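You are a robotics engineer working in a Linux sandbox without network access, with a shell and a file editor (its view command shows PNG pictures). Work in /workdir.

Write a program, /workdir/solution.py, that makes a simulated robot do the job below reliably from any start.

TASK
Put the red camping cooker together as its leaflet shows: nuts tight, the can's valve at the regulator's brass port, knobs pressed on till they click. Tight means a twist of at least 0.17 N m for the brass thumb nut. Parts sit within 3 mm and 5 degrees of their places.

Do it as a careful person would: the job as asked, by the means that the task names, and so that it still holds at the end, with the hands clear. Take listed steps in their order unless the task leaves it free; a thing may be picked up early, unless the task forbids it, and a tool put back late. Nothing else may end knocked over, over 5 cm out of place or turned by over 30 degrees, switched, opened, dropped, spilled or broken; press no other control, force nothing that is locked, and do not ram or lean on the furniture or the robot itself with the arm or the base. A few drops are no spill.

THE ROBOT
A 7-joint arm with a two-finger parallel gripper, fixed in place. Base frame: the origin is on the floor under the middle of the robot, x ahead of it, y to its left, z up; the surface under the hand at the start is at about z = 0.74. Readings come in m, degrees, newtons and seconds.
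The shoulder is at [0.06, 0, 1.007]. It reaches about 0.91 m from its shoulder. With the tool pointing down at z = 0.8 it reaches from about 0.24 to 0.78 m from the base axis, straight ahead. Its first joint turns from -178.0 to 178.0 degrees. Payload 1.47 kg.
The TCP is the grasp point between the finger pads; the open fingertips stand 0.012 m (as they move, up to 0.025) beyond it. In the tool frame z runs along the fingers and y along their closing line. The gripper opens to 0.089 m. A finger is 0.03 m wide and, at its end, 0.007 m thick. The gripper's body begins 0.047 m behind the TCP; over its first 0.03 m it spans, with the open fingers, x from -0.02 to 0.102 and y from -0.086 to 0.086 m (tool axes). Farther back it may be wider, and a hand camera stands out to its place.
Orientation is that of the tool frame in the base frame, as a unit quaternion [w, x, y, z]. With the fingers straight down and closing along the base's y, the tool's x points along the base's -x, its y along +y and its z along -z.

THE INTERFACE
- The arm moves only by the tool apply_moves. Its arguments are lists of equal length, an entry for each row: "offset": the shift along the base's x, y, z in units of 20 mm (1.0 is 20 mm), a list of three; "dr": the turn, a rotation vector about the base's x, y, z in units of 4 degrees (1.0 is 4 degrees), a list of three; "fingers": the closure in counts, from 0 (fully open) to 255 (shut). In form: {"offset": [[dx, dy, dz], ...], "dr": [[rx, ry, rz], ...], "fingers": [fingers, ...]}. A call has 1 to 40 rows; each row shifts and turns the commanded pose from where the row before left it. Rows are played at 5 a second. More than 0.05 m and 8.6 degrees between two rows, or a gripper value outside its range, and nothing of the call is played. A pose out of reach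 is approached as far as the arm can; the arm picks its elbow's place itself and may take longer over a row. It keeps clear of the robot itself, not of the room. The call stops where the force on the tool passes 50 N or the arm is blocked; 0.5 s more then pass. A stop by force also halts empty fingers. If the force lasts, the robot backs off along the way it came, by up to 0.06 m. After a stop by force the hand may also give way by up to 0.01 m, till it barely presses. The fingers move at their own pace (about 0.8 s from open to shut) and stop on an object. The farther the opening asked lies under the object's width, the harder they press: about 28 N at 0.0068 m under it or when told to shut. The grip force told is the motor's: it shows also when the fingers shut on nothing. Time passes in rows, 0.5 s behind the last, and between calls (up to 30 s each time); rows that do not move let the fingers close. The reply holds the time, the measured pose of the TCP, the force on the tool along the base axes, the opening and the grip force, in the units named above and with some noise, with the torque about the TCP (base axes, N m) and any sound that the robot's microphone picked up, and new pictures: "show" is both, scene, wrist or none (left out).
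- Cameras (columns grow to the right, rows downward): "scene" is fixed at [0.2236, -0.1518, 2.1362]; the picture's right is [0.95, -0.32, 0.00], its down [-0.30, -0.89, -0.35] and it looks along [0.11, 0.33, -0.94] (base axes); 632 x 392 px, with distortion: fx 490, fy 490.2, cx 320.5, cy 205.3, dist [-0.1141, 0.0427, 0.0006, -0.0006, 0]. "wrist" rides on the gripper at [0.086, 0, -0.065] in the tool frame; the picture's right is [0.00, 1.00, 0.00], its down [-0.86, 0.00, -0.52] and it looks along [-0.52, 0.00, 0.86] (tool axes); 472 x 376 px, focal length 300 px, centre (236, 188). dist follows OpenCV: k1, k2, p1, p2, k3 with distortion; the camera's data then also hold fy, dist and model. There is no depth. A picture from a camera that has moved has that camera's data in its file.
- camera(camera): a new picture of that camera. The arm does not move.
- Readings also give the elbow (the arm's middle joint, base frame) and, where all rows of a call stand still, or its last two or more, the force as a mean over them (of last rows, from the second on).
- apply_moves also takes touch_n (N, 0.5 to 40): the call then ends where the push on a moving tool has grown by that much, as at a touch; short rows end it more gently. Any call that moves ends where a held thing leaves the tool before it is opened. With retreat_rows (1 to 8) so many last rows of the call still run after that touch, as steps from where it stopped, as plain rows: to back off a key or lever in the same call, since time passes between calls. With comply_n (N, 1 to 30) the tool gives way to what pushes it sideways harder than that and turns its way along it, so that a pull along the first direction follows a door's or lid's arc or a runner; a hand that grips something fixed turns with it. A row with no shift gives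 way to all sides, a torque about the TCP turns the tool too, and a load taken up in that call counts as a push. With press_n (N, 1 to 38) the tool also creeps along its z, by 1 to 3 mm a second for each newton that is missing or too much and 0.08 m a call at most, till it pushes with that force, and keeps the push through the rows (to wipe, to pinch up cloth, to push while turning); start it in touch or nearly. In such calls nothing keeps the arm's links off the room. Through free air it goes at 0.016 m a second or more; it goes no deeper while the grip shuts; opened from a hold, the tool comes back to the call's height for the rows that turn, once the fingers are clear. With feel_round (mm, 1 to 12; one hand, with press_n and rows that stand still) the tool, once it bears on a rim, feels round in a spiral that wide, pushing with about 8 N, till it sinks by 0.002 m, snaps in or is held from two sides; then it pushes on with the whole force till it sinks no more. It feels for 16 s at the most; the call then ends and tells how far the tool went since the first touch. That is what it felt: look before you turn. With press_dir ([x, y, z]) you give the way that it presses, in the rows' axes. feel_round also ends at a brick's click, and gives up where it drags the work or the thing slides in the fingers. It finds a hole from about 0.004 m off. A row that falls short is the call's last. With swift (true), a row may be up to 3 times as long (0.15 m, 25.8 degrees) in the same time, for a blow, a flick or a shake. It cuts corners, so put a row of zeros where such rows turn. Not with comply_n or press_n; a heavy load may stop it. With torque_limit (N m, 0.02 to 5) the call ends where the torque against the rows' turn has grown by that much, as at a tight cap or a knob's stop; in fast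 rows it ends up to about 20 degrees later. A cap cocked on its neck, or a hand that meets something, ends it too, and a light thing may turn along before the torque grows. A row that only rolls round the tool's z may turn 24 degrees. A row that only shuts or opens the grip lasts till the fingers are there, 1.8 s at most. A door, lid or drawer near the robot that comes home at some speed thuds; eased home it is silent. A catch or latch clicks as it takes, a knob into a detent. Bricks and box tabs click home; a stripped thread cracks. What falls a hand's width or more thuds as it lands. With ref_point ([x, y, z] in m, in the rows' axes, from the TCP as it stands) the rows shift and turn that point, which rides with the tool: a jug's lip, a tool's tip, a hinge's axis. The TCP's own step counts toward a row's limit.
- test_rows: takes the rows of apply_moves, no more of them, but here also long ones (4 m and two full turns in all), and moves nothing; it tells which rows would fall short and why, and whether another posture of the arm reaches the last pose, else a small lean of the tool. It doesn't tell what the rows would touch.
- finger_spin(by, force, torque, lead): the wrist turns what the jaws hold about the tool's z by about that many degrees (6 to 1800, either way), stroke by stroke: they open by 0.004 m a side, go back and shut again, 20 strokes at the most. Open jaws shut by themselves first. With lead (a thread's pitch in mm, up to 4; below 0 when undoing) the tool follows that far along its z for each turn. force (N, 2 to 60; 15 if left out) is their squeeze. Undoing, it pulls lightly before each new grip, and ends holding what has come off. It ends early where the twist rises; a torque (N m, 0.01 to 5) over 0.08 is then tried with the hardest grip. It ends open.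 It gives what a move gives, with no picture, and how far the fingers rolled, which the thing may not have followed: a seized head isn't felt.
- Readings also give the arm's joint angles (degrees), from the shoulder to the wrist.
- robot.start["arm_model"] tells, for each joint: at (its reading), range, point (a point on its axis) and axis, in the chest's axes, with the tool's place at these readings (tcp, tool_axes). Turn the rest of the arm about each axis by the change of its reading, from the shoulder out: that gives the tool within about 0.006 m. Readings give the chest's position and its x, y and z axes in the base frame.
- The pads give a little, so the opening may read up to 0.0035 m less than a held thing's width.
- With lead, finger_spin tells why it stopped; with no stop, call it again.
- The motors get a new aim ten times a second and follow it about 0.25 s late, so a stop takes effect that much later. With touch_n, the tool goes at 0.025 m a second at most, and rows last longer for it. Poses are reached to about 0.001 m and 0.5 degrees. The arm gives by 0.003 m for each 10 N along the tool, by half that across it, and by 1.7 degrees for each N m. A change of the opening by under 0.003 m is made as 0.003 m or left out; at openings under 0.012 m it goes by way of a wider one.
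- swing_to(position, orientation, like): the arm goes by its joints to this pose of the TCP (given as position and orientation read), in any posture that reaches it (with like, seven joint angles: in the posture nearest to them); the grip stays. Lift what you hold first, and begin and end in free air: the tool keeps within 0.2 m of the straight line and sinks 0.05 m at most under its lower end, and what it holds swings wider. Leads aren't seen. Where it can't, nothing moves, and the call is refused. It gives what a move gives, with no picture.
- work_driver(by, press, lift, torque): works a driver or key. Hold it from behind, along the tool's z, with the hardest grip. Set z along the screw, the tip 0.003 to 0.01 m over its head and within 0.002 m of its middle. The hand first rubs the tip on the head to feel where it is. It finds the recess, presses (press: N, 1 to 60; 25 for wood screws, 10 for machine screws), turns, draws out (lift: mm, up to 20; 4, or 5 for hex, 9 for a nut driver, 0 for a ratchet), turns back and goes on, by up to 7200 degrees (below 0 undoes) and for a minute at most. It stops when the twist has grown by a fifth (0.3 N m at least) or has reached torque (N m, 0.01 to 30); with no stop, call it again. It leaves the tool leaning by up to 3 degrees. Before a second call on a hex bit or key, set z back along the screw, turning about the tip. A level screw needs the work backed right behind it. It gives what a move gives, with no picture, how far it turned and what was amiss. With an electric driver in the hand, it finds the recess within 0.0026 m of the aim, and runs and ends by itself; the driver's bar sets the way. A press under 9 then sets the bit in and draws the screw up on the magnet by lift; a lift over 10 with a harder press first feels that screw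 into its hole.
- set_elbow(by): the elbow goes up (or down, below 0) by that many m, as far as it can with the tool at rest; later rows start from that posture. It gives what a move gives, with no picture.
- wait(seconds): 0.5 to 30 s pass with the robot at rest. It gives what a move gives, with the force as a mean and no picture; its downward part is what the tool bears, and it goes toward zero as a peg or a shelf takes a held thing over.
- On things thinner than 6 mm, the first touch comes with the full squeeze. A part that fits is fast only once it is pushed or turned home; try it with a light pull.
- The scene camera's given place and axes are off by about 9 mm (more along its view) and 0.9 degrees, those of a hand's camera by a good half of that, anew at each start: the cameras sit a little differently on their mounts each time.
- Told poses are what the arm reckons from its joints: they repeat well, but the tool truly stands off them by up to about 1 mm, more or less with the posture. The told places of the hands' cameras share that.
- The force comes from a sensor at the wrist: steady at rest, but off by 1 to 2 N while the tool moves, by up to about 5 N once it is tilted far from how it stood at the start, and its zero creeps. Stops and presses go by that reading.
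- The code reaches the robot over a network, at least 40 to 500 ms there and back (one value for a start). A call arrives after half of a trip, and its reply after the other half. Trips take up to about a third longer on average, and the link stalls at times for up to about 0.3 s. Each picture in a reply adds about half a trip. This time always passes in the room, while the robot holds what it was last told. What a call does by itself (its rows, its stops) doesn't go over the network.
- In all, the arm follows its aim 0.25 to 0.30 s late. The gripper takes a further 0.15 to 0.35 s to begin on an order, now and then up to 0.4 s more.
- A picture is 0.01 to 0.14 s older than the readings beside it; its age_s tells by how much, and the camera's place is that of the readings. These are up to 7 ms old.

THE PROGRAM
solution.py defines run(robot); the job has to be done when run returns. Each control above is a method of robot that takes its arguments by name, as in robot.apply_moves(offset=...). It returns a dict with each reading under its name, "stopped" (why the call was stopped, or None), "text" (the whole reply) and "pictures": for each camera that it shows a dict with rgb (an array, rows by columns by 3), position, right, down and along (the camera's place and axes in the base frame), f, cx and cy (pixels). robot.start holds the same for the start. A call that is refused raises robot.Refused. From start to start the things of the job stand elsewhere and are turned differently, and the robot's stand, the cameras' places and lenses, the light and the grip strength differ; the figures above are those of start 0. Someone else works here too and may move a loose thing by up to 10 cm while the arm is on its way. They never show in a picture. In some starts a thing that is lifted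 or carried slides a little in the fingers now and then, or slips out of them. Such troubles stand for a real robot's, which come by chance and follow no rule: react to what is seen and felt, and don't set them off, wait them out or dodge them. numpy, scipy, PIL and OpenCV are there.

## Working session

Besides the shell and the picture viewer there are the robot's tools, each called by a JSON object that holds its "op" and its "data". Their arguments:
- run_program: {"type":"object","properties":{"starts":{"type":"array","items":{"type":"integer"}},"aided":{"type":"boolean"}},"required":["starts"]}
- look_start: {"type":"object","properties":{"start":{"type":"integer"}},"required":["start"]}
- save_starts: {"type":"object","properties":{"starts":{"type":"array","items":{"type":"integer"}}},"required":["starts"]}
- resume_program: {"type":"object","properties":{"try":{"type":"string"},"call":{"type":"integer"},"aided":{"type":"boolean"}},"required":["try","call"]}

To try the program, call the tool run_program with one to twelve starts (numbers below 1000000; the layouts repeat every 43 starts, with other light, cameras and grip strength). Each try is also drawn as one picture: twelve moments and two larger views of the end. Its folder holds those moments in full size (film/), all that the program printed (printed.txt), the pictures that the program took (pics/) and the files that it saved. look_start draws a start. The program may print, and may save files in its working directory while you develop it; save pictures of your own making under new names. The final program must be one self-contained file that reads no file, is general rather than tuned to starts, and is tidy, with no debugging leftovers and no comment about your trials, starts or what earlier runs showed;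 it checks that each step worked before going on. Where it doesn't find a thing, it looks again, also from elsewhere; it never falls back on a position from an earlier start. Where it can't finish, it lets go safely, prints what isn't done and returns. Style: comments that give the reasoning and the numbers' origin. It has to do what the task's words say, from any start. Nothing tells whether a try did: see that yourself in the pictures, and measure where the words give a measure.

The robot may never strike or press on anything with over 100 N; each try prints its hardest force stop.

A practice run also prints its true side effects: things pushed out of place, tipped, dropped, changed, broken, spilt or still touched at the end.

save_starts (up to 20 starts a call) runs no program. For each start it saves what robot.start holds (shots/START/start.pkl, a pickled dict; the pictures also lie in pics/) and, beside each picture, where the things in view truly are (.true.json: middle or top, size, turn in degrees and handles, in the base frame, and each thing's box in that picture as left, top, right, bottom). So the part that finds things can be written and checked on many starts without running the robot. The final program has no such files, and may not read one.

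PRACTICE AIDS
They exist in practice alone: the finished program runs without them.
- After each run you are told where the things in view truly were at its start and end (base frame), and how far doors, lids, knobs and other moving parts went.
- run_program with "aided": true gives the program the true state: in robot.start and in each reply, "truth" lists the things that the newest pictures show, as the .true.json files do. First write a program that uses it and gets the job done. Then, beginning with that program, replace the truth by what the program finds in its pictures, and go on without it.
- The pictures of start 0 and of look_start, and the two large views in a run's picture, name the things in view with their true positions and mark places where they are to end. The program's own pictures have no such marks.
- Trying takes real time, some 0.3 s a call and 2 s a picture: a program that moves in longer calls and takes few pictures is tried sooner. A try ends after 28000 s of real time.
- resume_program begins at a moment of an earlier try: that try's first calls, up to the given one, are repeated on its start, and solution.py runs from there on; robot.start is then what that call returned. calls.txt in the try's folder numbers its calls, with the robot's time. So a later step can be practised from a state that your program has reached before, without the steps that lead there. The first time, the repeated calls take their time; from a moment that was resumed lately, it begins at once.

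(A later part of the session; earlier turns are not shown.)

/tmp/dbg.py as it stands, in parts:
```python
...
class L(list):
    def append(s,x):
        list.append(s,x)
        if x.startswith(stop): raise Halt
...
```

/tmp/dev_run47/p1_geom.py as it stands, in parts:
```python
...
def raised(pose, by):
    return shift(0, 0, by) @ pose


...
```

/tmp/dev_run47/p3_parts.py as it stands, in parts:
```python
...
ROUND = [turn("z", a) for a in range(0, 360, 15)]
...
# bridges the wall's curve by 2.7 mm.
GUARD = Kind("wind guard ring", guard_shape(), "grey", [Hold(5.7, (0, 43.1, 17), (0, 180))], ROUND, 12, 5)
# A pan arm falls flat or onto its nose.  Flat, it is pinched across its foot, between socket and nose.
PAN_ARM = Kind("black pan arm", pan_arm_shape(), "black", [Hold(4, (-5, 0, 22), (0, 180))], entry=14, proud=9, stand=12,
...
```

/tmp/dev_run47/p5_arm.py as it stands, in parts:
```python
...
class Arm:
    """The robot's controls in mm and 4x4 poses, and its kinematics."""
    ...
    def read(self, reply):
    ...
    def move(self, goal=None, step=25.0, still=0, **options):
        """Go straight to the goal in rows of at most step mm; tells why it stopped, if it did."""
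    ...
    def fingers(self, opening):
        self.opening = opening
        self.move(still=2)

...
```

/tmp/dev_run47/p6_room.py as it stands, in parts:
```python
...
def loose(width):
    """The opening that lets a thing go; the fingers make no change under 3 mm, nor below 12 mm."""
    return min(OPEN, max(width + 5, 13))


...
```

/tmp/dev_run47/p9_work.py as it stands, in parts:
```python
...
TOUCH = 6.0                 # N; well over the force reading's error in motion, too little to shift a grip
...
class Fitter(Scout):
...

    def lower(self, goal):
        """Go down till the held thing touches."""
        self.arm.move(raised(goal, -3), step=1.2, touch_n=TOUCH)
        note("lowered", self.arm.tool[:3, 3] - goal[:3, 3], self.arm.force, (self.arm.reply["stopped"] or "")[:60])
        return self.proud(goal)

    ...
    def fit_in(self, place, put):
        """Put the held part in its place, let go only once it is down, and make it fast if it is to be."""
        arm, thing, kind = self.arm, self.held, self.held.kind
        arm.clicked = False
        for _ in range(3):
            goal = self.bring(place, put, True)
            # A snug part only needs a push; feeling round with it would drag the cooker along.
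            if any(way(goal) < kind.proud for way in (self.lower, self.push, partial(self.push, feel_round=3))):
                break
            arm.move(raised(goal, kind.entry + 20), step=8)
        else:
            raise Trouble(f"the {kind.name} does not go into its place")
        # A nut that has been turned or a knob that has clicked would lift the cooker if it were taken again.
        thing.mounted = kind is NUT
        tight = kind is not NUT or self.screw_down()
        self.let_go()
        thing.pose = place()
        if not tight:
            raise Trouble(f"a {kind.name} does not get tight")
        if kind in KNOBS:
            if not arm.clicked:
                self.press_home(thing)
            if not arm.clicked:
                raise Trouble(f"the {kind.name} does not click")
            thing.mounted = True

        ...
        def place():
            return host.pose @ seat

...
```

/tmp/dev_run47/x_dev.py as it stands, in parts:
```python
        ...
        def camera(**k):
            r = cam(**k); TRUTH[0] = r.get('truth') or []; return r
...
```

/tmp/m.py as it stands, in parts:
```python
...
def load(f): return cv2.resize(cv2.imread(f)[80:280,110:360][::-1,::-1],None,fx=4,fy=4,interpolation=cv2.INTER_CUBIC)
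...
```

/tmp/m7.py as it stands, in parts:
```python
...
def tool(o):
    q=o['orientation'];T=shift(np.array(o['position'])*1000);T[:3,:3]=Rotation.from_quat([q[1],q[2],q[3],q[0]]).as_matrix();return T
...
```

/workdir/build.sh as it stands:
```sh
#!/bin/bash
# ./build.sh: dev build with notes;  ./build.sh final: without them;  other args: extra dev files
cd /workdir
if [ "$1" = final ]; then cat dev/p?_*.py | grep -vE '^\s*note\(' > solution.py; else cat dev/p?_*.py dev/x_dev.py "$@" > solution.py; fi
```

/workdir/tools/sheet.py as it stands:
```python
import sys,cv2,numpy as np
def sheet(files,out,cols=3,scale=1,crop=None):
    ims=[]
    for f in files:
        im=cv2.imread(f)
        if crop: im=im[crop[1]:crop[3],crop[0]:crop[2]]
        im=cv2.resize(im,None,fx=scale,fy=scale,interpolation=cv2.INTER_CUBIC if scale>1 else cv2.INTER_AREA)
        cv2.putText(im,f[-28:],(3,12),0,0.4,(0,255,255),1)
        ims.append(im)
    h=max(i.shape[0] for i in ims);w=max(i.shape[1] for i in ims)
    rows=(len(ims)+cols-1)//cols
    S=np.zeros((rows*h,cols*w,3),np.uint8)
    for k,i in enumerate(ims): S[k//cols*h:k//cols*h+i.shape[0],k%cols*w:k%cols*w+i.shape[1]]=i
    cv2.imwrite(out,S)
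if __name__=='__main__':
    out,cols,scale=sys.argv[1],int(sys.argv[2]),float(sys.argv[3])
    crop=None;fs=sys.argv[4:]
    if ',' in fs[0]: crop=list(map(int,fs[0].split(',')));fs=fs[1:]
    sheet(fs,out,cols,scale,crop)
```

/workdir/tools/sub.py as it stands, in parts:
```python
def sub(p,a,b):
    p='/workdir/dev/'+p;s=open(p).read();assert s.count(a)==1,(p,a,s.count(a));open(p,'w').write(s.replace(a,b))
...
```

```bash
cd /workdir && cat tools/ev.py; ls runs | tail -15; python3 - <<'E'
import pickle,glob,numpy as np
np.set_printoptions(precision=1,suppress=True)
for d in sorted(glob.glob('runs/047_*'))[:12]:
    try: L=pickle.load(open(d+'/log.pkl','rb'))
    except Exception as e: print(d,e); continue
    out=[];last=None
    for i,e in enumerate(L):
        T={t['name']:t for t in e['truth']}
        if 'black burner top' in T and 'red camping cooker' in T:
            c=T['red camping cooker']; a=np.radians(c['yaw']); R=np.array([[np.cos(a),np.sin(a)],[-np.sin(a),np.cos(a)]])
            r=[]
            for n in ('burner body','brass flame ring','black burner top'):
                if n in T: r.append(R@(1000*(np.array(T[n]['centre'][:2])-c['centre'][:2]))-(-45,17))
                else: r.append(np.array([np.nan]*2))
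            if np.linalg.norm(r[2])<6 and T['black burner top']['centre'][2]<0.842:
                out.append((e['name'],r))
    print(d)
    import itertools
    for n,g in itertools.groupby([o for o in out if o[0]!='red camping cooker'],key=lambda o:o[0]):
        g=list(g); print('   ',n[:14].ljust(14),*[np.nanmean([o[1][k] for o in g],axis=0) for k in range(3)])
E
```

```text
"""true offsets of the parts from their seats, from the last aided sighting"""
import sys,glob,pickle,numpy as np,collections
exec(open('/workdir/tools/dv.py').read())
exec(open('/workdir/dev/x_dev.py').read())
W={COOKER:np.eye(4)}; SEATS=collections.defaultdict(list)
for k,h,s in STEPS: W[k]=W[h]@s; SEATS[k.name].append(W[k])
ALL=collections.defaultdict(list)
for r in sys.argv[1:]:
  for f in sorted(glob.glob(f'/workdir/runs/{int(r):03d}_start*/log.pkl')):
    log=pickle.load(open(f,'rb')); last={}
    for e in log:
        ck=[t for t in e['truth'] if t['name']==COOKER.name]
        if not ck or e['what']=='drop': continue
        own=e['pose'] if e['name']==COOKER.name else [p for n,p in e['things'] if n==COOKER.name][0]
        yaw=ck[0]['yaw']+np.clip(wrap(heading(own[:3,0])-ck[0]['yaw']),-.5,.5)
        C=upright(*(1000*np.array(ck[0]['centre'][:2])),TABLE,yaw)
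        for t in e['truth']:
            if t['name'] not in SEATS: continue
            k=KINDS[t['name']]; p=carry(inverse(C),1000*np.array(t['centre']))
            d=[p-carry(s,MID[k]) for s in SEATS[k.name]]; i=int(np.argmin([np.linalg.norm(x) for x in d]))
            if np.linalg.norm(d[i])<12:
                s=SEATS[k.name][i]
                last[k.name,i]=(s[:3,:3].T@d[i],t.get('tilt') or 0,wrap(t['yaw']-ck[0]['yaw']-heading(s[:3,0]),180) if k.alike is not ROUND else 0)
    out=[]
    if os.environ.get('K'): print(f.split('/')[-2],[v[0] for (n,i),v in last.items() if os.environ['K'] in n],[l.split('[')[1][:18] for l in open(f.replace('log.pkl','notes.txt')) if ' sits ' in l and os.environ['K'] in l]);continue
    for (n,i),(d,tilt,yaw) in last.items():
        if n==CAN.name: tilt=90-tilt
        ALL[n].append(np.r_[d,tilt,yaw])
        if np.linalg.norm(d)>2.2 or abs(tilt)>3 or abs(yaw)>3: out.append(f'{n}{i} {d} tilt{tilt} yaw{yaw:.0f}')
    print(f.split('/')[-2],len(last),'; '.join(out))
for n,v in ALL.items():
    v=np.array(v); print(f'{n:20s}',len(v),'mean',v.mean(0),'sd',v.std(0),'max',np.abs(v).max(0))
044_start65
045_start65
046_start82
047_start74
047_start89
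047_start90
047_start91
047_start92
047_start93
047_start94
047_start95
047_start96
047_start97
047_start98
047_start99
runs/047_start74
    black burner t [0. 0.] [0. 1.] [1. 1.]
    wind guard rin [0. 0.] [-0.1  0.7] [0.9 0.7]
    black pan arm  [0. 0.] [-1. -1.] [ 0. -1.]
    gas regulator  [0. 0.] [-1. -1.] [ 0. -1.]
    slim butane ca [0. 0.] [-1. -1.] [ 0. -1.]
    red bay cover  [0. 0.] [-1. -1.] [ 0. -1.]
    orange spark b [0. 0.] [-1. -1.] [ 0. -1.]
    blue lock knob [0. 0.] [-1. -1.] [ 0. -1.]
    black gas knob [0. 0.] [-1. -1.] [ 0. -1.]
runs/047_start89
    black burner t [-0.3  0.2] [0.7 0.2] [1.7 0.2]
    wind guard rin [-0.3  0.2] [0.4 0.2] [1.1 0.2]
    black pan arm  [-0.3  0.2] [-1.3  0.2] [-2.3  0.2]
    gas regulator  [-0.3  0.2] [-1.3  0.2] [-2.3  0.2]
    slim butane ca [-0.3  0.2] [-1.3  0.2] [-2.3  0.2]
    red bay cover  [-0.3  0.2] [-1.3  0.2] [-2.3  0.2]
    orange spark b [-0.3  0.2] [-1.3  0.2] [-2.3  0.2]
    blue lock knob [-0.3  0.2] [-1.3  0.2] [-2.3  0.2]
    black gas knob [-0.3  0.2] [-1.3  0.2] [-2.3  0.2]
runs/047_start90
    black burner t [-0.  0.] [-0.  0.] [1. 1.]
    wind guard rin [-0.  0.] [-0.   0.1] [1.  1.1]
    black pan arm  [-0.   0.8] [-0.  1.] [1. 2.]
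    gas regulator  [-0.  1.] [-0.  1.] [1. 2.]
    slim butane ca [-0.  1.] [0.1 1. ] [1. 2.]
    red bay cover  [-0.  1.] [1. 1.] [1. 2.]
    orange spark b [-0.  1.] [0.9 1. ] [1. 2.]
    blue lock knob [-0.  1.] [-0.  1.] [1. 2.]
    black gas knob [-0.  1.] [-0.  1.] [1. 2.]
runs/047_start91
    black burner t [-0.1  0.3] [0.8 0.9] [-0.1  0.3]
    wind guard rin [-0.   0.5] [0.7 1. ] [0.  0.7]
    black pan arm  [0.2 1.7] [0.2 1.7] [0.4 3.1]
    gas regulator  [0.2 1.7] [0.2 1.7] [0.4 3.1]
    slim butane ca [0.2 1.7] [0.2 1.7] [0.4 3.1]
    red bay cover  [0.2 1.7] [0.2 1.7] [0.4 3.1]
    orange spark b [0.2 1.7] [0.2 1.7] [0.4 3.1]
    blue lock knob [0.2 1.7] [0.3 1.8] [0.4 3.1]
    black gas knob [0.2 1.7] [1.  2.2] [0.4 3.1]
runs/047_start92
    black burner t [-0.4 -0.6] [ 1.  -0.6] [0.3 0.1]
    wind guard rin [-0.4 -0.6] [ 0.6 -0.6] [0.2 0. ]
    black pan arm  [-0.4 -0.6] [-1.8 -0.5] [-0.4 -0.6]
    gas regulator  [-0.4 -0.6] [-1.8 -0.5] [-0.4 -0.6]
    slim butane ca [-0.4 -0.6] [-1.8 -0.5] [-0.4 -0.6]
    red bay cover  [-0.4 -0.6] [-1.8 -0.5] [-0.4 -0.6]
    orange spark b [-0.4 -0.6] [-1.8 -0.5] [-0.4 -0.6]
    blue lock knob [-0.4 -0.6] [-1.8 -0.5] [-0.4 -0.6]
    black gas knob [-0.4 -0.6] [-1.8 -0.5] [-0.4 -0.6]
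runs/047_start93
    black burner t [ 0.2 -0.1] [0.8 0.6] [0.1 1.3]
    wind guard rin [ 0.2 -0.1] [0.8 0.6] [0.2 1.2]
    black pan arm  [ 0.2 -0.1] [0.8 0.6] [0.8 0.6]
    gas regulator  [ 0.2 -0.1] [0.8 0.6] [0.8 0.6]
    slim butane ca [ 0.2 -0.1] [0.8 0.6] [0.8 0.6]
    red bay cover  [ 0.2 -0.1] [0.8 0.6] [0.8 0.6]
    orange spark b [ 0.2 -0.1] [0.8 0.6] [0.8 0.6]
    blue lock knob [ 0.2 -0.1] [0.8 0.6] [0.8 0.6]
    black gas knob [ 0. -0.] [0.8 0.6] [0.8 0.6]
runs/047_start94
    black burner t [-0.6  0.6] [ 0.2 -0.1] [ 0.2 -0.1]
    wind guard rin [-0.6  0.6] [0.1 0.1] [0.  0.2]
    black pan arm  [-0.6  0.6] [0.1 1.3] [-0.6  2. ]
    gas regulator  [-0.6  0.6] [0.1 1.3] [-0.6  2. ]
    slim butane ca [-0.6  0.6] [0.1 1.3] [-0.6  2. ]
    red bay cover  [-0.6  0.6] [0.1 1.3] [-0.6  2. ]
    orange spark b [-0.6  0.6] [0.1 1.3] [-0.6  2. ]
    blue lock knob [-0.6  0.6] [0.1 1.3] [-0.6  2. ]
    black gas knob [-0.6  0.6] [0.1 1.3] [-0.6  2. ]
runs/047_start95
    black burner t [1.3 0.2] [ 0.5 -0.5] [ 0.5 -0.5]
    wind guard rin [1.3 0.2] [ 0.6 -0.3] [ 0.7 -0.2]
    black pan arm  [1.3 0.2] [0.6 0.9] [1.4 1.6]
    gas regulator  [1.3 0.2] [0.6 0.9] [1.4 1.6]
    slim butane ca [1.3 0.2] [0.6 0.9] [1.4 1.6]
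    red bay cover  [1.3 0.2] [0.6 0.9] [1.4 1.6]
    orange spark b [1.3 0.2] [0.6 0.9] [1.4 1.6]
    blue lock knob [1.3 0.2] [0.6 0.9] [1.4 1.6]
    black gas knob [1.3 0.2] [0.6 0.9] [1.4 1.6]
runs/047_start96
    black burner t [0.  0.7] [ 1.1 -0.3] [1.  0.7]
    wind guard rin [0.  0.7] [ 1.1 -0.3] [1.  0.4]
    black pan arm  [0.  0.7] [ 1.1 -0.3] [ 1.1 -1.3]
    gas regulator  [0.  0.7] [ 1.1 -0.3] [ 1.1 -1.3]
    slim butane ca [0.  0.7] [ 1.1 -0.3] [ 1.1 -1.3]
    red bay cover  [0.  0.7] [ 1.1 -0.3] [ 1.1 -1.3]
    orange spark b [0.  0.7] [ 1.1 -0.3] [ 1.1 -1.3]
    blue lock knob [0.  0.7] [ 1.1 -0.3] [ 1.1 -1.3]
    black gas knob [0.  0.7] [ 1.1 -0.3] [ 1.1 -1.3]
runs/047_start97
    black burner t [-0.3 -0. ] [-1.   0.7] [-1.7 -0. ]
    wind guard rin [-0.4  0.1] [-1.   0.7] [-1.8  0.1]
    black pan arm  [-1.   0.7] [-1.   0.7] [-2.4  0.7]
    gas regulator  [-1.   0.7] [-1.   0.7] [-2.4  0.7]
    slim butane ca [-1.   0.7] [-1.   0.7] [-2.4  0.7]
    red bay cover  [-1.   0.7] [-1.   0.7] [-2.4  0.7]
    orange spark b [-1.   0.7] [-1.   0.7] [-2.4  0.7]
    blue lock knob [-1.   0.7] [-1.1  0.8] [-2.4  0.7]
    black gas knob [-1.   0.7] [-1.7  1.4] [-2.4  0.7]
runs/047_start98
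    black burner t [ 0.4 -0.5] [0.4 0.5] [0.3 1.5]
    wind guard rin [ 0.4 -0.5] [0.2 0.3] [0.2 1.2]
    black pan arm  [ 0.4 -0.5] [-0.6 -0.6] [-0.6 -0.6]
    gas regulator  [ 0.4 -0.5] [-0.6 -0.6] [-0.6 -0.6]
    slim butane ca [ 0.4 -0.5] [-0.6 -0.6] [-0.6 -0.6]
    red bay cover  [ 0.4 -0.5] [-0.6 -0.6] [-0.6 -0.6]
    orange spark b [ 0.4 -0.5] [-0.6 -0.6] [-0.6 -0.6]
    blue lock knob [ 0.4 -0.5] [-0.6 -0.6] [-0.6 -0.6]
    black gas knob [ 0.4 -0.5] [-0.6 -0.6] [-0.6 -0.6]
runs/047_start99
    black burner t [-1.  0.] [-1.  1.] [-1.  0.]
    wind guard rin [-1.  0.] [-1.  1.] [-1.  0.]
    black pan arm  [-1.  0.] [-1.  1.] [-1.  0.]
    gas regulator  [-1.  0.] [-1.  1.] [-1.  0.]
    slim butane ca [-1.  0.] [-1.  1.] [-1.  0.]
    red bay cover  [-1.  0.] [-1.  1.] [-1.   0.1]
    orange spark b [-1.  0.] [-1.  1.] [-1.  1.]
    blue lock knob [-1.  0.] [-1.  1.] [-1.  1.]
    black gas knob [-1.  0.] [-1.  1.] [-1.  1.]
```

```bash
cd /workdir && for s in 89 91; do grep -n "wind guard" -A1 runs/047_start$s/notes.txt | tail -22 | cut -c1-170; done; head -3 runs/047_start89/calls.txt | cut -c1-250; cat dev/x_a7.py dev/x_a8.py
```

```text
11:  found wind guard ring [662. 375. 740.] m=0.69 T[-4. -1.  0.] tilt0/0
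12-  found burner body [661.8 230.5 740. ] m=0.62 T[-4.8  1.5 -0.1] tilt0/0
--
115:  t=731 way wind guard ring 0 0 0.67 0.83 False
116:  [59] t=739 refit wind guard ring d=[-2.6 -0.8  0.3  0.  -0.   0. ] f=0.80 gap=18.5 T[-1.4 -0.2 -0.3] tilt0/0
117:  [60] t=745 refit wind guard ring d=[-0.1 -0.2  0.   0.  -0.  -0. ] f=0.75 gap=18.5 T[-1.3 -0.  -0.3] tilt0/0
118:  [61] t=745 refit wind guard ring d=[-0.1  0.1  0.3  0.  -0.   0. ] f=0.79 gap=18.5 T[-1.2 -0.2 -0.5] tilt0/0
119:  [62] t=747 held wind guard ring d=[ 0.5  0.9  0.1 -0.  -0.2 -0.1] f=0.00 gap=5.2 T[-0.7 -1.  -0.7] tilt0/0
120:  [63] t=757 held wind guard ring d=[-1.  -0.2 -0.1 -0.2 -0.2 -1.3] f=0.80 gap=5.2 T[ 1.  -0.3 -0.5] tilt0/1
121-  [64] t=757 refit red camping cooker d=[-0.5 -0.4  0.6  0.   0.  -0. ] f=0.79 gap=5.2 T[ 0.6  0.5 -1. ] tilt0/0 yaw1
122:  [65] t=760 held wind guard ring d=[-0.1 -0.1 -0.1  0.   0.1 -0.1] f=0.76 gap=5.2 T[ 1.5  0.3 -0.3] tilt1/0
123-  [66] t=760 refit red camping cooker d=[-0.3  0.1 -0.4  0.   0.  -0. ] f=0.66 gap=5.2 T[ 0.9  0.4 -0.6] tilt0/0 yaw1
--
126:  [68] t=775 refit wind guard ring d=[ 0.4  0.3 -0.   0.5 -0.4 -0.2] f=0.66 gap=12.9 T[ 0.1  0.  -0.6] tilt0/1
127:  t=775 sits wind guard ring [-0.1  0.3 -0.   0.4  0.5 -0.2] 0.66
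128-  t=775 way black pan arm 0 0 0.78 0.32 False
11:  found wind guard ring [345.7 686.8 740. ] m=0.82 T[-0.7  0.2 -0. ] tilt0/0
12-  found burner body [441.9 614.6 740. ] m=0.69 T[-0.9  0.4 -0.1] tilt0/0
--
112:  t=694 way wind guard ring 10 10 1.05 1.18 False
113:  [59] t=705 refit wind guard ring d=[-0.7  0.4 -0.2 -0.  -0.   0. ] f=0.87 gap=18.5 T[-0.  -0.2  0.2] tilt0/0
114:  [60] t=711 refit wind guard ring d=[-0.1  0.2  0.  -0.  -0.  -0. ] f=0.84 gap=18.5 T[ 0.  -0.4  0.2] tilt0/0
115:  [61] t=711 refit wind guard ring d=[ 0.  -0.2  0.2 -0.  -0.   0. ] f=0.88 gap=18.5 T[ 0.  -0.2  0.1] tilt0/0
116:  [62] t=713 held wind guard ring d=[ 0.3 -0.4 -0.2 -0.1  0.2 -0.1] f=0.00 gap=5.3 T[-1.4  3.2  1.3] tilt1/0
117:  [63] t=722 held wind guard ring d=[-2.8  2.4  1.   0.8 -0.9  5.2] f=0.82 gap=5.3 T[-0.2 -0.4  0.9] tilt1/1
118-  [64] t=722 refit red camping cooker d=[-0.3  0.3 -0.4 -0.  -0.  -0. ] f=0.92 gap=5.3 T[-0.1 -0.5  0.1] tilt0/0 yaw0
119:  [65] t=724 held wind guard ring d=[ 0.  0.  0.  0. -0. -0.] f=0.81 gap=5.3 T[-0.1 -0.1  0.1] tilt0/0
120-  [66] t=724 refit red camping cooker d=[ 0.  -0.1  0.4 -0.   0.  -0. ] f=0.85 gap=5.3 T[-0.1 -0.4 -0.3] tilt0/0 yaw0
--
123:  [68] t=737 refit wind guard ring d=[ 0.2 -0.1  0.1 -0.2 -0.2  0. ] f=0.88 gap=12.8 T[-0.2  0.3  0.2] tilt0/0
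124:  t=737 sits wind guard ring [ 0.2  0.1  0.1 -0.1 -0.3  0. ] 0.88
125-  t=737 way black pan arm 0 0 0.39 0.70 False
1 1.8 s swing_to
2 5.5 s swing_to
3 6.6 s apply_moves
def run(robot):
    arm = Arm(robot)
    arm.opening = 47
    for q in ([49.2, 8.5, 0., 141.2, 88.2, 62.9, -146.5], [60.2,-4.3,1.2,139.5,42.5,37.2,55.4],[96.3,9.9,0.,139.4,-89.6,61.9,146.],[35.8,-16.,2.9,162.5,-86.5,15.2,-70.1],[76.9,14.8,0.,165.2,15.1,-54.,0.]):
        try: arm.swing(np.array(q)); r = 'ok ' + str(arm.joints.round())
        except Trouble as e: r = str(e)[:420]
        print(q, r)
    print(open('notes.txt').read())
def run(robot):
    def nuts(r):
        return [(t['centre'], t.get('yaw'), t.get('tilt')) for t in (robot.camera(camera='wrist').get('truth') or []) if 'nut' in t['name']][:1]
    arm = Arm(robot)
    arm.fingers(loose(24.4)); print(arm.tool[:3, 3], arm.force, arm.gap)
    for i in range(3):
        arm.read(robot.finger_spin(by=360, force=15, torque=0.25, lead=1.0))
        print(arm.tool[:3, 3], arm.force, arm.gap, arm.reply['stopped'], nuts(0))
```

```bash
cd /workdir && sed -n 123,127p runs/047_start89/notes.txt | cut -c1-200; awk '$2>755 && $2<778' runs/047_start89/calls.txt; sed -n 120,124p runs/047_start91/notes.txt | cut -c1-200; awk '$2>722 && $2<740' runs/047_start91/calls.txt
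cat > dev/x_a9.py <<'E'
def run(robot):
    import os
    def state(tag):
        T = {t['name']: t for t in robot.camera(camera='wrist').get('truth') or []}
        print(tag, 'gap %.1f' % arm.gap, 'F', arm.force, *[n[:12] + str(1000 * np.array(T[n]['centre'])) for n in ('black burner top', 'wind guard ring') if n in T])
    if 'arm_model' not in robot.start:
        robot.start['arm_model'] = dict(at=[0] * 7, point=np.zeros((7, 3)), axis=np.ones((7, 3)), tcp=[0, 0, 0], tool_axes=np.eye(3))
    arm = Arm(robot)
    print(arm.tool)
    state('start')
    for o in (8.5, 12, 15):
        arm.fingers(o); state(f'open {o}')
        arm.move(still=5); state('   later')
E
./build.sh dev/x_a9.py
```

```text
  [66] t=760 refit red camping cooker d=[-0.3  0.1 -0.4  0.   0.  -0. ] f=0.66 gap=5.2 T[ 0.9  0.4 -0.6] tilt0/0 yaw1
  t=765 lowered [ 0.8  0.3 -0.2] [-2.5 -0.1  3.6] 
  [67] t=775 refit red camping cooker d=[ 0.6  0.5  0.2  0.  -0.  -0.1] f=0.59 gap=12.9 T[ 0.3 -0.  -0.8] tilt0/0 yaw1
  [68] t=775 refit wind guard ring d=[ 0.4  0.3 -0.   0.5 -0.4 -0.2] f=0.66 gap=12.9 T[ 0.1  0.  -0.6] tilt0/1
  t=775 sits wind guard ring [-0.1  0.3 -0.   0.4  0.5 -0.2] 0.66
258 755.7 s swing_to
259 756.8 s apply_moves
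260 757.2 s camera
261 759.6 s apply_moves
262 759.8 s camera
263 761.7 s apply_moves
264 765.4 s apply_moves
265 767.5 s apply_moves
266 769.7 s apply_moves
267 769.9 s camera
268 773.5 s swing_to
269 774.6 s apply_moves
270 774.8 s camera
271 777.1 s apply_moves
  [66] t=724 refit red camping cooker d=[ 0.  -0.1  0.4 -0.   0.  -0. ] f=0.85 gap=5.3 T[-0.1 -0.4 -0.3] tilt0/0 yaw0
  t=730 lowered [0.3 0.5 0. ] [0. 0. 0.] stopped in row 16: the force on the tool changed by as much 
  [67] t=737 refit red camping cooker d=[ 0.  -0.3 -0.3 -0.  -0.  -0.1] f=0.92 gap=12.8 T[-0.2 -0.1  0.1] tilt0/0 yaw0
  [68] t=737 refit wind guard ring d=[ 0.2 -0.1  0.1 -0.2 -0.2  0. ] f=0.88 gap=12.8 T[-0.2  0.3  0.2] tilt0/0
  t=737 sits wind guard ring [ 0.2  0.1  0.1 -0.1 -0.3  0. ] 0.88
237 723.9 s apply_moves
238 724.0 s camera
239 725.7 s apply_moves
240 729.7 s apply_moves
241 731.4 s apply_moves
242 733.5 s apply_moves
243 733.6 s camera
244 735.9 s swing_to
245 737.0 s apply_moves
246 737.1 s camera
247 739.1 s apply_moves
```

{"op": "resume_program", "data": {"try": "047_start89", "call": 264, "aided": true}}

```text
start 89: the program ran to its end; ended at 778 s after 13 calls; force stops 0; side effects: camp crown is still touched; picture: runs/048_start89/film.png
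truly, at the start (base frame, m): red camping cooker middle [0.551, 0.024, 0.784], turned -91.0 degrees; burner body middle [0.657, 0.232, 0.767], turned -30.0 degrees; brass flame ring middle [0.334, 0.18, 0.749], turned -114.0 degrees; black burner top middle [0.351, 0.073, 0.748], turned -54.0 degrees; steel drip plate middle [0.394, 0.33, 0.748], turned 2.0 degrees; wind guard ring middle [0.658, 0.374, 0.754], turned 53.0 degrees; black pan arm middle [0.322, -0.182, 0.774], turned -90.0 degrees; black pan arm middle [0.364, -0.182, 0.774], turned -90.0 degrees; black pan arm middle [0.406, -0.182, 0.774], turned -90.0 degrees; black pan arm middle [0.448, -0.182, 0.774], turned -90.0 degrees; gas regulator middle [0.286, -0.302, 0.767], turned -53.0 degrees; slim butane can middle [0.55, -0.341, 0.771], turned -93.0 degrees; red bay cover middle [0.587, -0.205, 0.753], turned -92.0 degrees; brass thumb nut middle [0.362, -0.03, 0.751], turned -57.0 degrees; brass thumb nut middle [0.3, 0.0, 0.751], turned -112.0 degrees; black gas knob middle [0.415, -0.29, 0.75], turned 78.0 degrees
truly, at the end (base frame, m): red camping cooker middle [0.551, 0.023, 0.784], turned -91.0 degrees; burner body middle [0.569, 0.067, 0.798], turned -32.0 degrees; brass flame ring middle [0.569, 0.065, 0.827], turned 140.0 degrees; black burner top middle [0.569, 0.063, 0.838], turned -146.0 degrees; steel drip plate middle [0.569, 0.067, 0.824], turned -91.0 degrees; wind guard ring middle [0.57, 0.068, 0.833], turned -53.0 degrees; black pan arm middle [0.322, -0.182, 0.774], turned -90.0 degrees; black pan arm middle [0.364, -0.182, 0.774], turned -90.0 degrees; black pan arm middle [0.406, -0.182, 0.774], turned -90.0 degrees; black pan arm middle [0.448, -0.182, 0.774],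 turned -90.0 degrees; gas regulator middle [0.286, -0.302, 0.767], turned -53.0 degrees; slim butane can middle [0.55, -0.341, 0.771], turned -93.0 degrees; red bay cover middle [0.587, -0.205, 0.753], turned -92.0 degrees; brass thumb nut middle [0.571, 0.141, 0.83], turned -122.0 degrees; brass thumb nut middle [0.567, -0.005, 0.83], turned -125.0 degrees; black gas knob middle [0.415, -0.29, 0.75], turned 78.0 degrees
[[  1.   -0.   -0.  571.3]
 [ -0.   -1.   -0.  111.1]
 [ -0.    0.   -1.  860.6]
 [  0.    0.    0.    1. ]]
start gap 5.2 F [-2.5 -0.1  3.6] black burner[569.  66. 837.] wind guard r[570.  68. 833.]
open 8.5 gap 7.8 F [-0.3  0.8  0.1] black burner[569.  65. 838.] wind guard r[570.  68. 833.]
   later gap 7.8 F [-0.1  1.3  0.3] black burner[569.  65. 838.] wind guard r[570.  68. 833.]
open 12 gap 11.1 F [-0.2  2.   0.4] black burner[569.  64. 838.] wind guard r[570.  68. 833.]
   later gap 11.1 F [-0.1  2.5  1.2] black burner[569.  64. 838.] wind guard r[570.  68. 833.]
open 15 gap 15.2 F [-0.1  2.9  1.6] black burner[569.  64. 838.] wind guard r[570.  68. 833.]
   later gap 15.2 F [0.  2.7 1.6] black burner[569.  63. 838.] wind guard r[570.  68. 833.]
```

```bash
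cd /workdir && ls runs/048_start89/pics | head -30; python3 - <<'E'
import json,glob
f=sorted(glob.glob('shots/0/pics/*scene*.true.json'))[0]
for t in json.load(open(f)) if isinstance(json.load(open(f)),list) else json.load(open(f))['things']: print({k:v for k,v in t.items() if k in('name','size','centre')})
E
python3 tools/sheet.py v/a.png 2 1.6 $(ls runs/048_start89/pics/*wrist.png | sed -n '2p;8p')
```

```text
308_wrist.json
308_wrist.png
310_wrist.json
310_wrist.png
312_wrist.json
312_wrist.png
314_wrist.json
314_wrist.png
316_wrist.json
316_wrist.png
318_wrist.json
318_wrist.png
320_wrist.json
320_wrist.png
{'name': 'red camping cooker', 'centre': [0.456, 0.359, 0.784], 'size': [0.29, 0.236, 0.089]}
{'name': 'burner body', 'centre': [0.28, 0.506, 0.767], 'size': [0.054, 0.054, 0.054]}
{'name': 'brass flame ring', 'centre': [0.223, 0.257, 0.749], 'size': [0.052, 0.052, 0.019]}
{'name': 'black burner top', 'centre': [0.327, 0.204, 0.748], 'size': [0.056, 0.056, 0.017]}
{'name': 'steel drip plate', 'centre': [0.133, 0.444, 0.748], 'size': [0.176, 0.176, 0.017]}
{'name': 'wind guard ring', 'centre': [0.23, 0.638, 0.754], 'size': [0.092, 0.092, 0.028]}
{'name': 'black pan arm', 'centre': [0.439, 0.045, 0.774], 'size': [0.055, 0.004, 0.044]}
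{'name': 'black pan arm', 'centre': [0.469, 0.075, 0.774], 'size': [0.055, 0.004, 0.044]}
{'name': 'black pan arm', 'centre': [0.499, 0.105, 0.774], 'size': [0.055, 0.004, 0.044]}
{'name': 'black pan arm', 'centre': [0.528, 0.134, 0.774], 'size': [0.055, 0.004, 0.044]}
{'name': 'gas regulator', 'centre': [0.495, -0.007, 0.767], 'size': [0.036, 0.03, 0.054]}
{'name': 'slim butane can', 'centre': [0.773, 0.168, 0.771], 'size': [0.05, 0.05, 0.137]}
{'name': 'red bay cover', 'centre': [0.688, 0.273, 0.753], 'size': [0.09, 0.194, 0.026]}
{'name': 'brass thumb nut', 'centre': [0.309, 0.117, 0.751], 'size': [0.025, 0.024, 0.022]}
{'name': 'brass thumb nut', 'centre': [0.405, 0.172, 0.751], 'size': [0.025, 0.024, 0.022]}
{'name': 'black gas knob', 'centre': [0.628, 0.059, 0.75], 'size': [0.034, 0.034, 0.02]}
```

View /workdir/v/a.png

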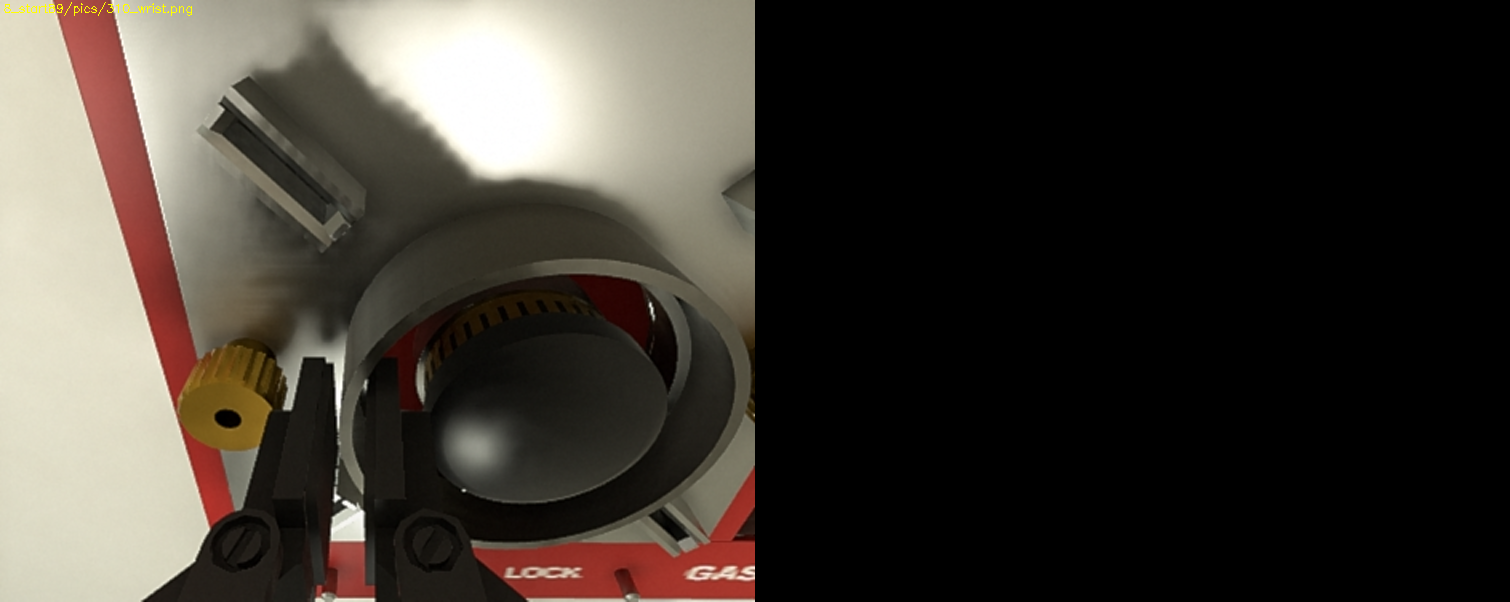

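```bash
cd /workdir && cat > dev/x_a9.py <<'E'
def run(robot):
    def state(tag):
        T = {t['name']: t for t in robot.camera(camera='wrist').get('truth') or []}
        print(tag, 'z %.1f gap %.1f' % (arm.tool[2, 3], arm.gap), 'F', arm.force, *[n[:12] + str(1000 * np.array(T[n]['centre'])) + str(T[n].get('tilt')) for n in ('black burner top', 'wind guard ring') if n in T])
    if 'arm_model' not in robot.start:
        robot.start['arm_model'] = dict(at=[0] * 7, point=np.zeros((7, 3)), axis=np.ones((7, 3)), tcp=[0, 0, 0], tool_axes=np.eye(3))
    arm = Arm(robot); arm.opening = 0
    state('start')
    top = arm.tool.copy()
    arm.move(raised(top, -10), step=1.2, touch_n=TOUCH); state('lowered')
    arm.fingers(13); state('open')
    arm.move(still=5); state('later')
    for d in (11, 12, 13, 14):
        arm.move(raised(top, -d), still=2); state(f'down {d}')
E
./build.sh dev/x_a9.py
```

```text
(no output)
```

{"op": "resume_program", "data": {"try": "047_start89", "call": 263, "aided": true}}

```text
start 89: the program ran to its end; ended at 776 s after 15 calls; force stops 0; side effects: camp crown is still touched; picture: runs/049_start89/film.png
truly, at the start (base frame, m): red camping cooker middle [0.551, 0.024, 0.784], turned -91.0 degrees; burner body middle [0.657, 0.232, 0.767], turned -30.0 degrees; brass flame ring middle [0.334, 0.18, 0.749], turned -114.0 degrees; black burner top middle [0.351, 0.073, 0.748], turned -54.0 degrees; steel drip plate middle [0.394, 0.33, 0.748], turned 2.0 degrees; wind guard ring middle [0.658, 0.374, 0.754], turned 53.0 degrees; black pan arm middle [0.322, -0.182, 0.774], turned -90.0 degrees; black pan arm middle [0.364, -0.182, 0.774], turned -90.0 degrees; black pan arm middle [0.406, -0.182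, 0.774], turned -90.0 degrees; black pan arm middle [0.448, -0.182, 0.774], turned -90.0 degrees; gas regulator middle [0.286, -0.302, 0.767], turned -53.0 degrees; slim butane can middle [0.55, -0.341, 0.771], turned -93.0 degrees; red bay cover middle [0.587, -0.205, 0.753], turned -92.0 degrees; brass thumb nut middle [0.362, -0.03, 0.751], turned -57.0 degrees; brass thumb nut middle [0.3, 0.0, 0.751], turned -112.0 degrees; black gas knob middle [0.415, -0.29, 0.75], turned 78.0 degrees
truly, at the end (base frame, m): red camping cooker middle [0.551, 0.023, 0.784], turned -91.0 degrees; burner body middle [0.569, 0.068, 0.797], turned -32.0 degrees; brass flame ring middle [0.569, 0.067, 0.827], turned 140.0 degrees; black burner top middle [0.569, 0.066, 0.838], turned -145.0 degrees; steel drip plate middle [0.569, 0.067, 0.824], turned -91.0 degrees; wind guard ring middle [0.57, 0.068, 0.833], turned -52.0 degrees; black pan arm middle [0.322, -0.182, 0.774], turned -90.0 degrees; black pan arm middle [0.364, -0.182, 0.774], turned -90.0 degrees; black pan arm middle [0.406, -0.182, 0.774], turned -90.0 degrees; black pan arm middle [0.448, -0.182, 0.774], turned -90.0 degrees; gas regulator middle [0.286, -0.302, 0.767], turned -53.0 degrees; slim butane can middle [0.55, -0.341, 0.771], turned -93.0 degrees; red bay cover middle [0.587, -0.205, 0.753], turned -92.0 degrees; brass thumb nut middle [0.571, 0.141, 0.83], turned -122.0 degrees; brass thumb nut middle [0.567, -0.005, 0.83], turned -125.0 degrees; black gas knob middle [0.415, -0.29, 0.75], turned 78.0 degrees
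start z 875.4 gap 5.2 F [-0.3  0.5 -0.4] black burner[569.  66. 837.]0 wind guard r[570.  68. 848.]0
lowered z 866.1 gap 5.2 F [ 0.   0.4 -0.7] black burner[569.  66. 837.]0 wind guard r[570.  68. 839.]0
open z 866.2 gap 12.9 F [-0.1  0.3 -0.2] black burner[569.  66. 837.]0 wind guard r[570.  68. 833.]0
later z 866.1 gap 12.9 F [-0.1  0.3 -0.1] black burner[569.  66. 837.]0 wind guard r[570.  68. 833.]0
down 11 z 864.2 gap 12.9 F [-0.1  0.3 -0.1] black burner[569.  66. 837.]0 wind guard r[570.  68. 833.]0
down 12 z 863.7 gap 12.9 F [0.1 0.4 0.4] black burner[569.  66. 837.]0 wind guard r[570.  68. 833.]0
down 13 z 863.7 gap 12.9 F [0.7 1.6 2.1] black burner[569.  66. 838.]0 wind guard r[570.  68. 833.]0
down 14 z 863.5 gap 12.9 F [-1.4  1.5  7.3] black burner[569.  66. 838.]0 wind guard r[570.  68. 833.]0
```

```bash
cd /workdir && python3 - <<'E'
exec(open('tools/sub.py').read())
sub('dev/p9_work.py','''    def lower(self, goal):
        """Go down till the held thing touches."""
        self.arm.move(raised(goal, -3), step=1.2, touch_n=TOUCH)
''','''    def lower(self, goal, short=-3):
        """Go down till the held thing touches, or is only short mm over its place."""
        self.arm.move(raised(goal, short), step=1.2, touch_n=TOUCH)
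''')
sub('dev/p9_work.py','''        """Put the held part in its place, let go only once it is down, and make it fast if it is to be."""
        arm, thing, kind = self.arm, self.held, self.held.kind
        arm.clicked = False
''','''        """Put the held part in its place, let go only once it is in, and make it fast if it is to be."""
        arm, thing, kind = self.arm, self.held, self.held.kind
        arm.clicked = False
        # The guard slides its last 5 mm down the collar by itself; lower, the finger inside it would meet the burner top.
        lower = partial(self.lower, short=5) if kind is GUARD else self.lower
''')
sub('dev/p9_work.py','(self.lower, self.push, partial','(lower, self.push, partial')
sub('dev/p3_parts.py','(0, 180))], ROUND, 12, 5)\n# A pan arm','(0, 180))], ROUND, 12, 7)\n# A pan arm')
sub('dev/p6_room.py','"""The opening that lets a thing go; the fingers make no change under 3 mm, nor below 12 mm."""','"""The opening that lets a thing go: well over the fingers\' least step of 3 mm, and out of their last 12 mm."""')
E
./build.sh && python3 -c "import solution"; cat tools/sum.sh
```

```text
#!/bin/bash
# sum.sh RUN: unusual events per start
for d in /workdir/runs/$(printf %03d $1)_start*; do echo "== ${d##*_} $(tail -1 $d/notes.txt) minfound $(grep ' sits ' $d/notes.txt | awk '{print $NF}' | sort | head -1)"; grep -E "TROUBLE|SEATED|early|DROPPED|SHIFTED" $d/notes.txt | sed -E 's/ +/ /g; s/-0\. /0. /g; s/; the commanded pose is now the measured one//; s/stopped in row [0-9]+: //' | cut -c1-${2:-130} | head -${3:-8}; doneTraceback (most recent call last):
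  File "<stdin>", line 2, in <module>
  File "<string>", line 2, in sub
FileNotFoundError: [Errno 2] No such file or directory: '/workdir/dev/dev/p9_work.py'
```

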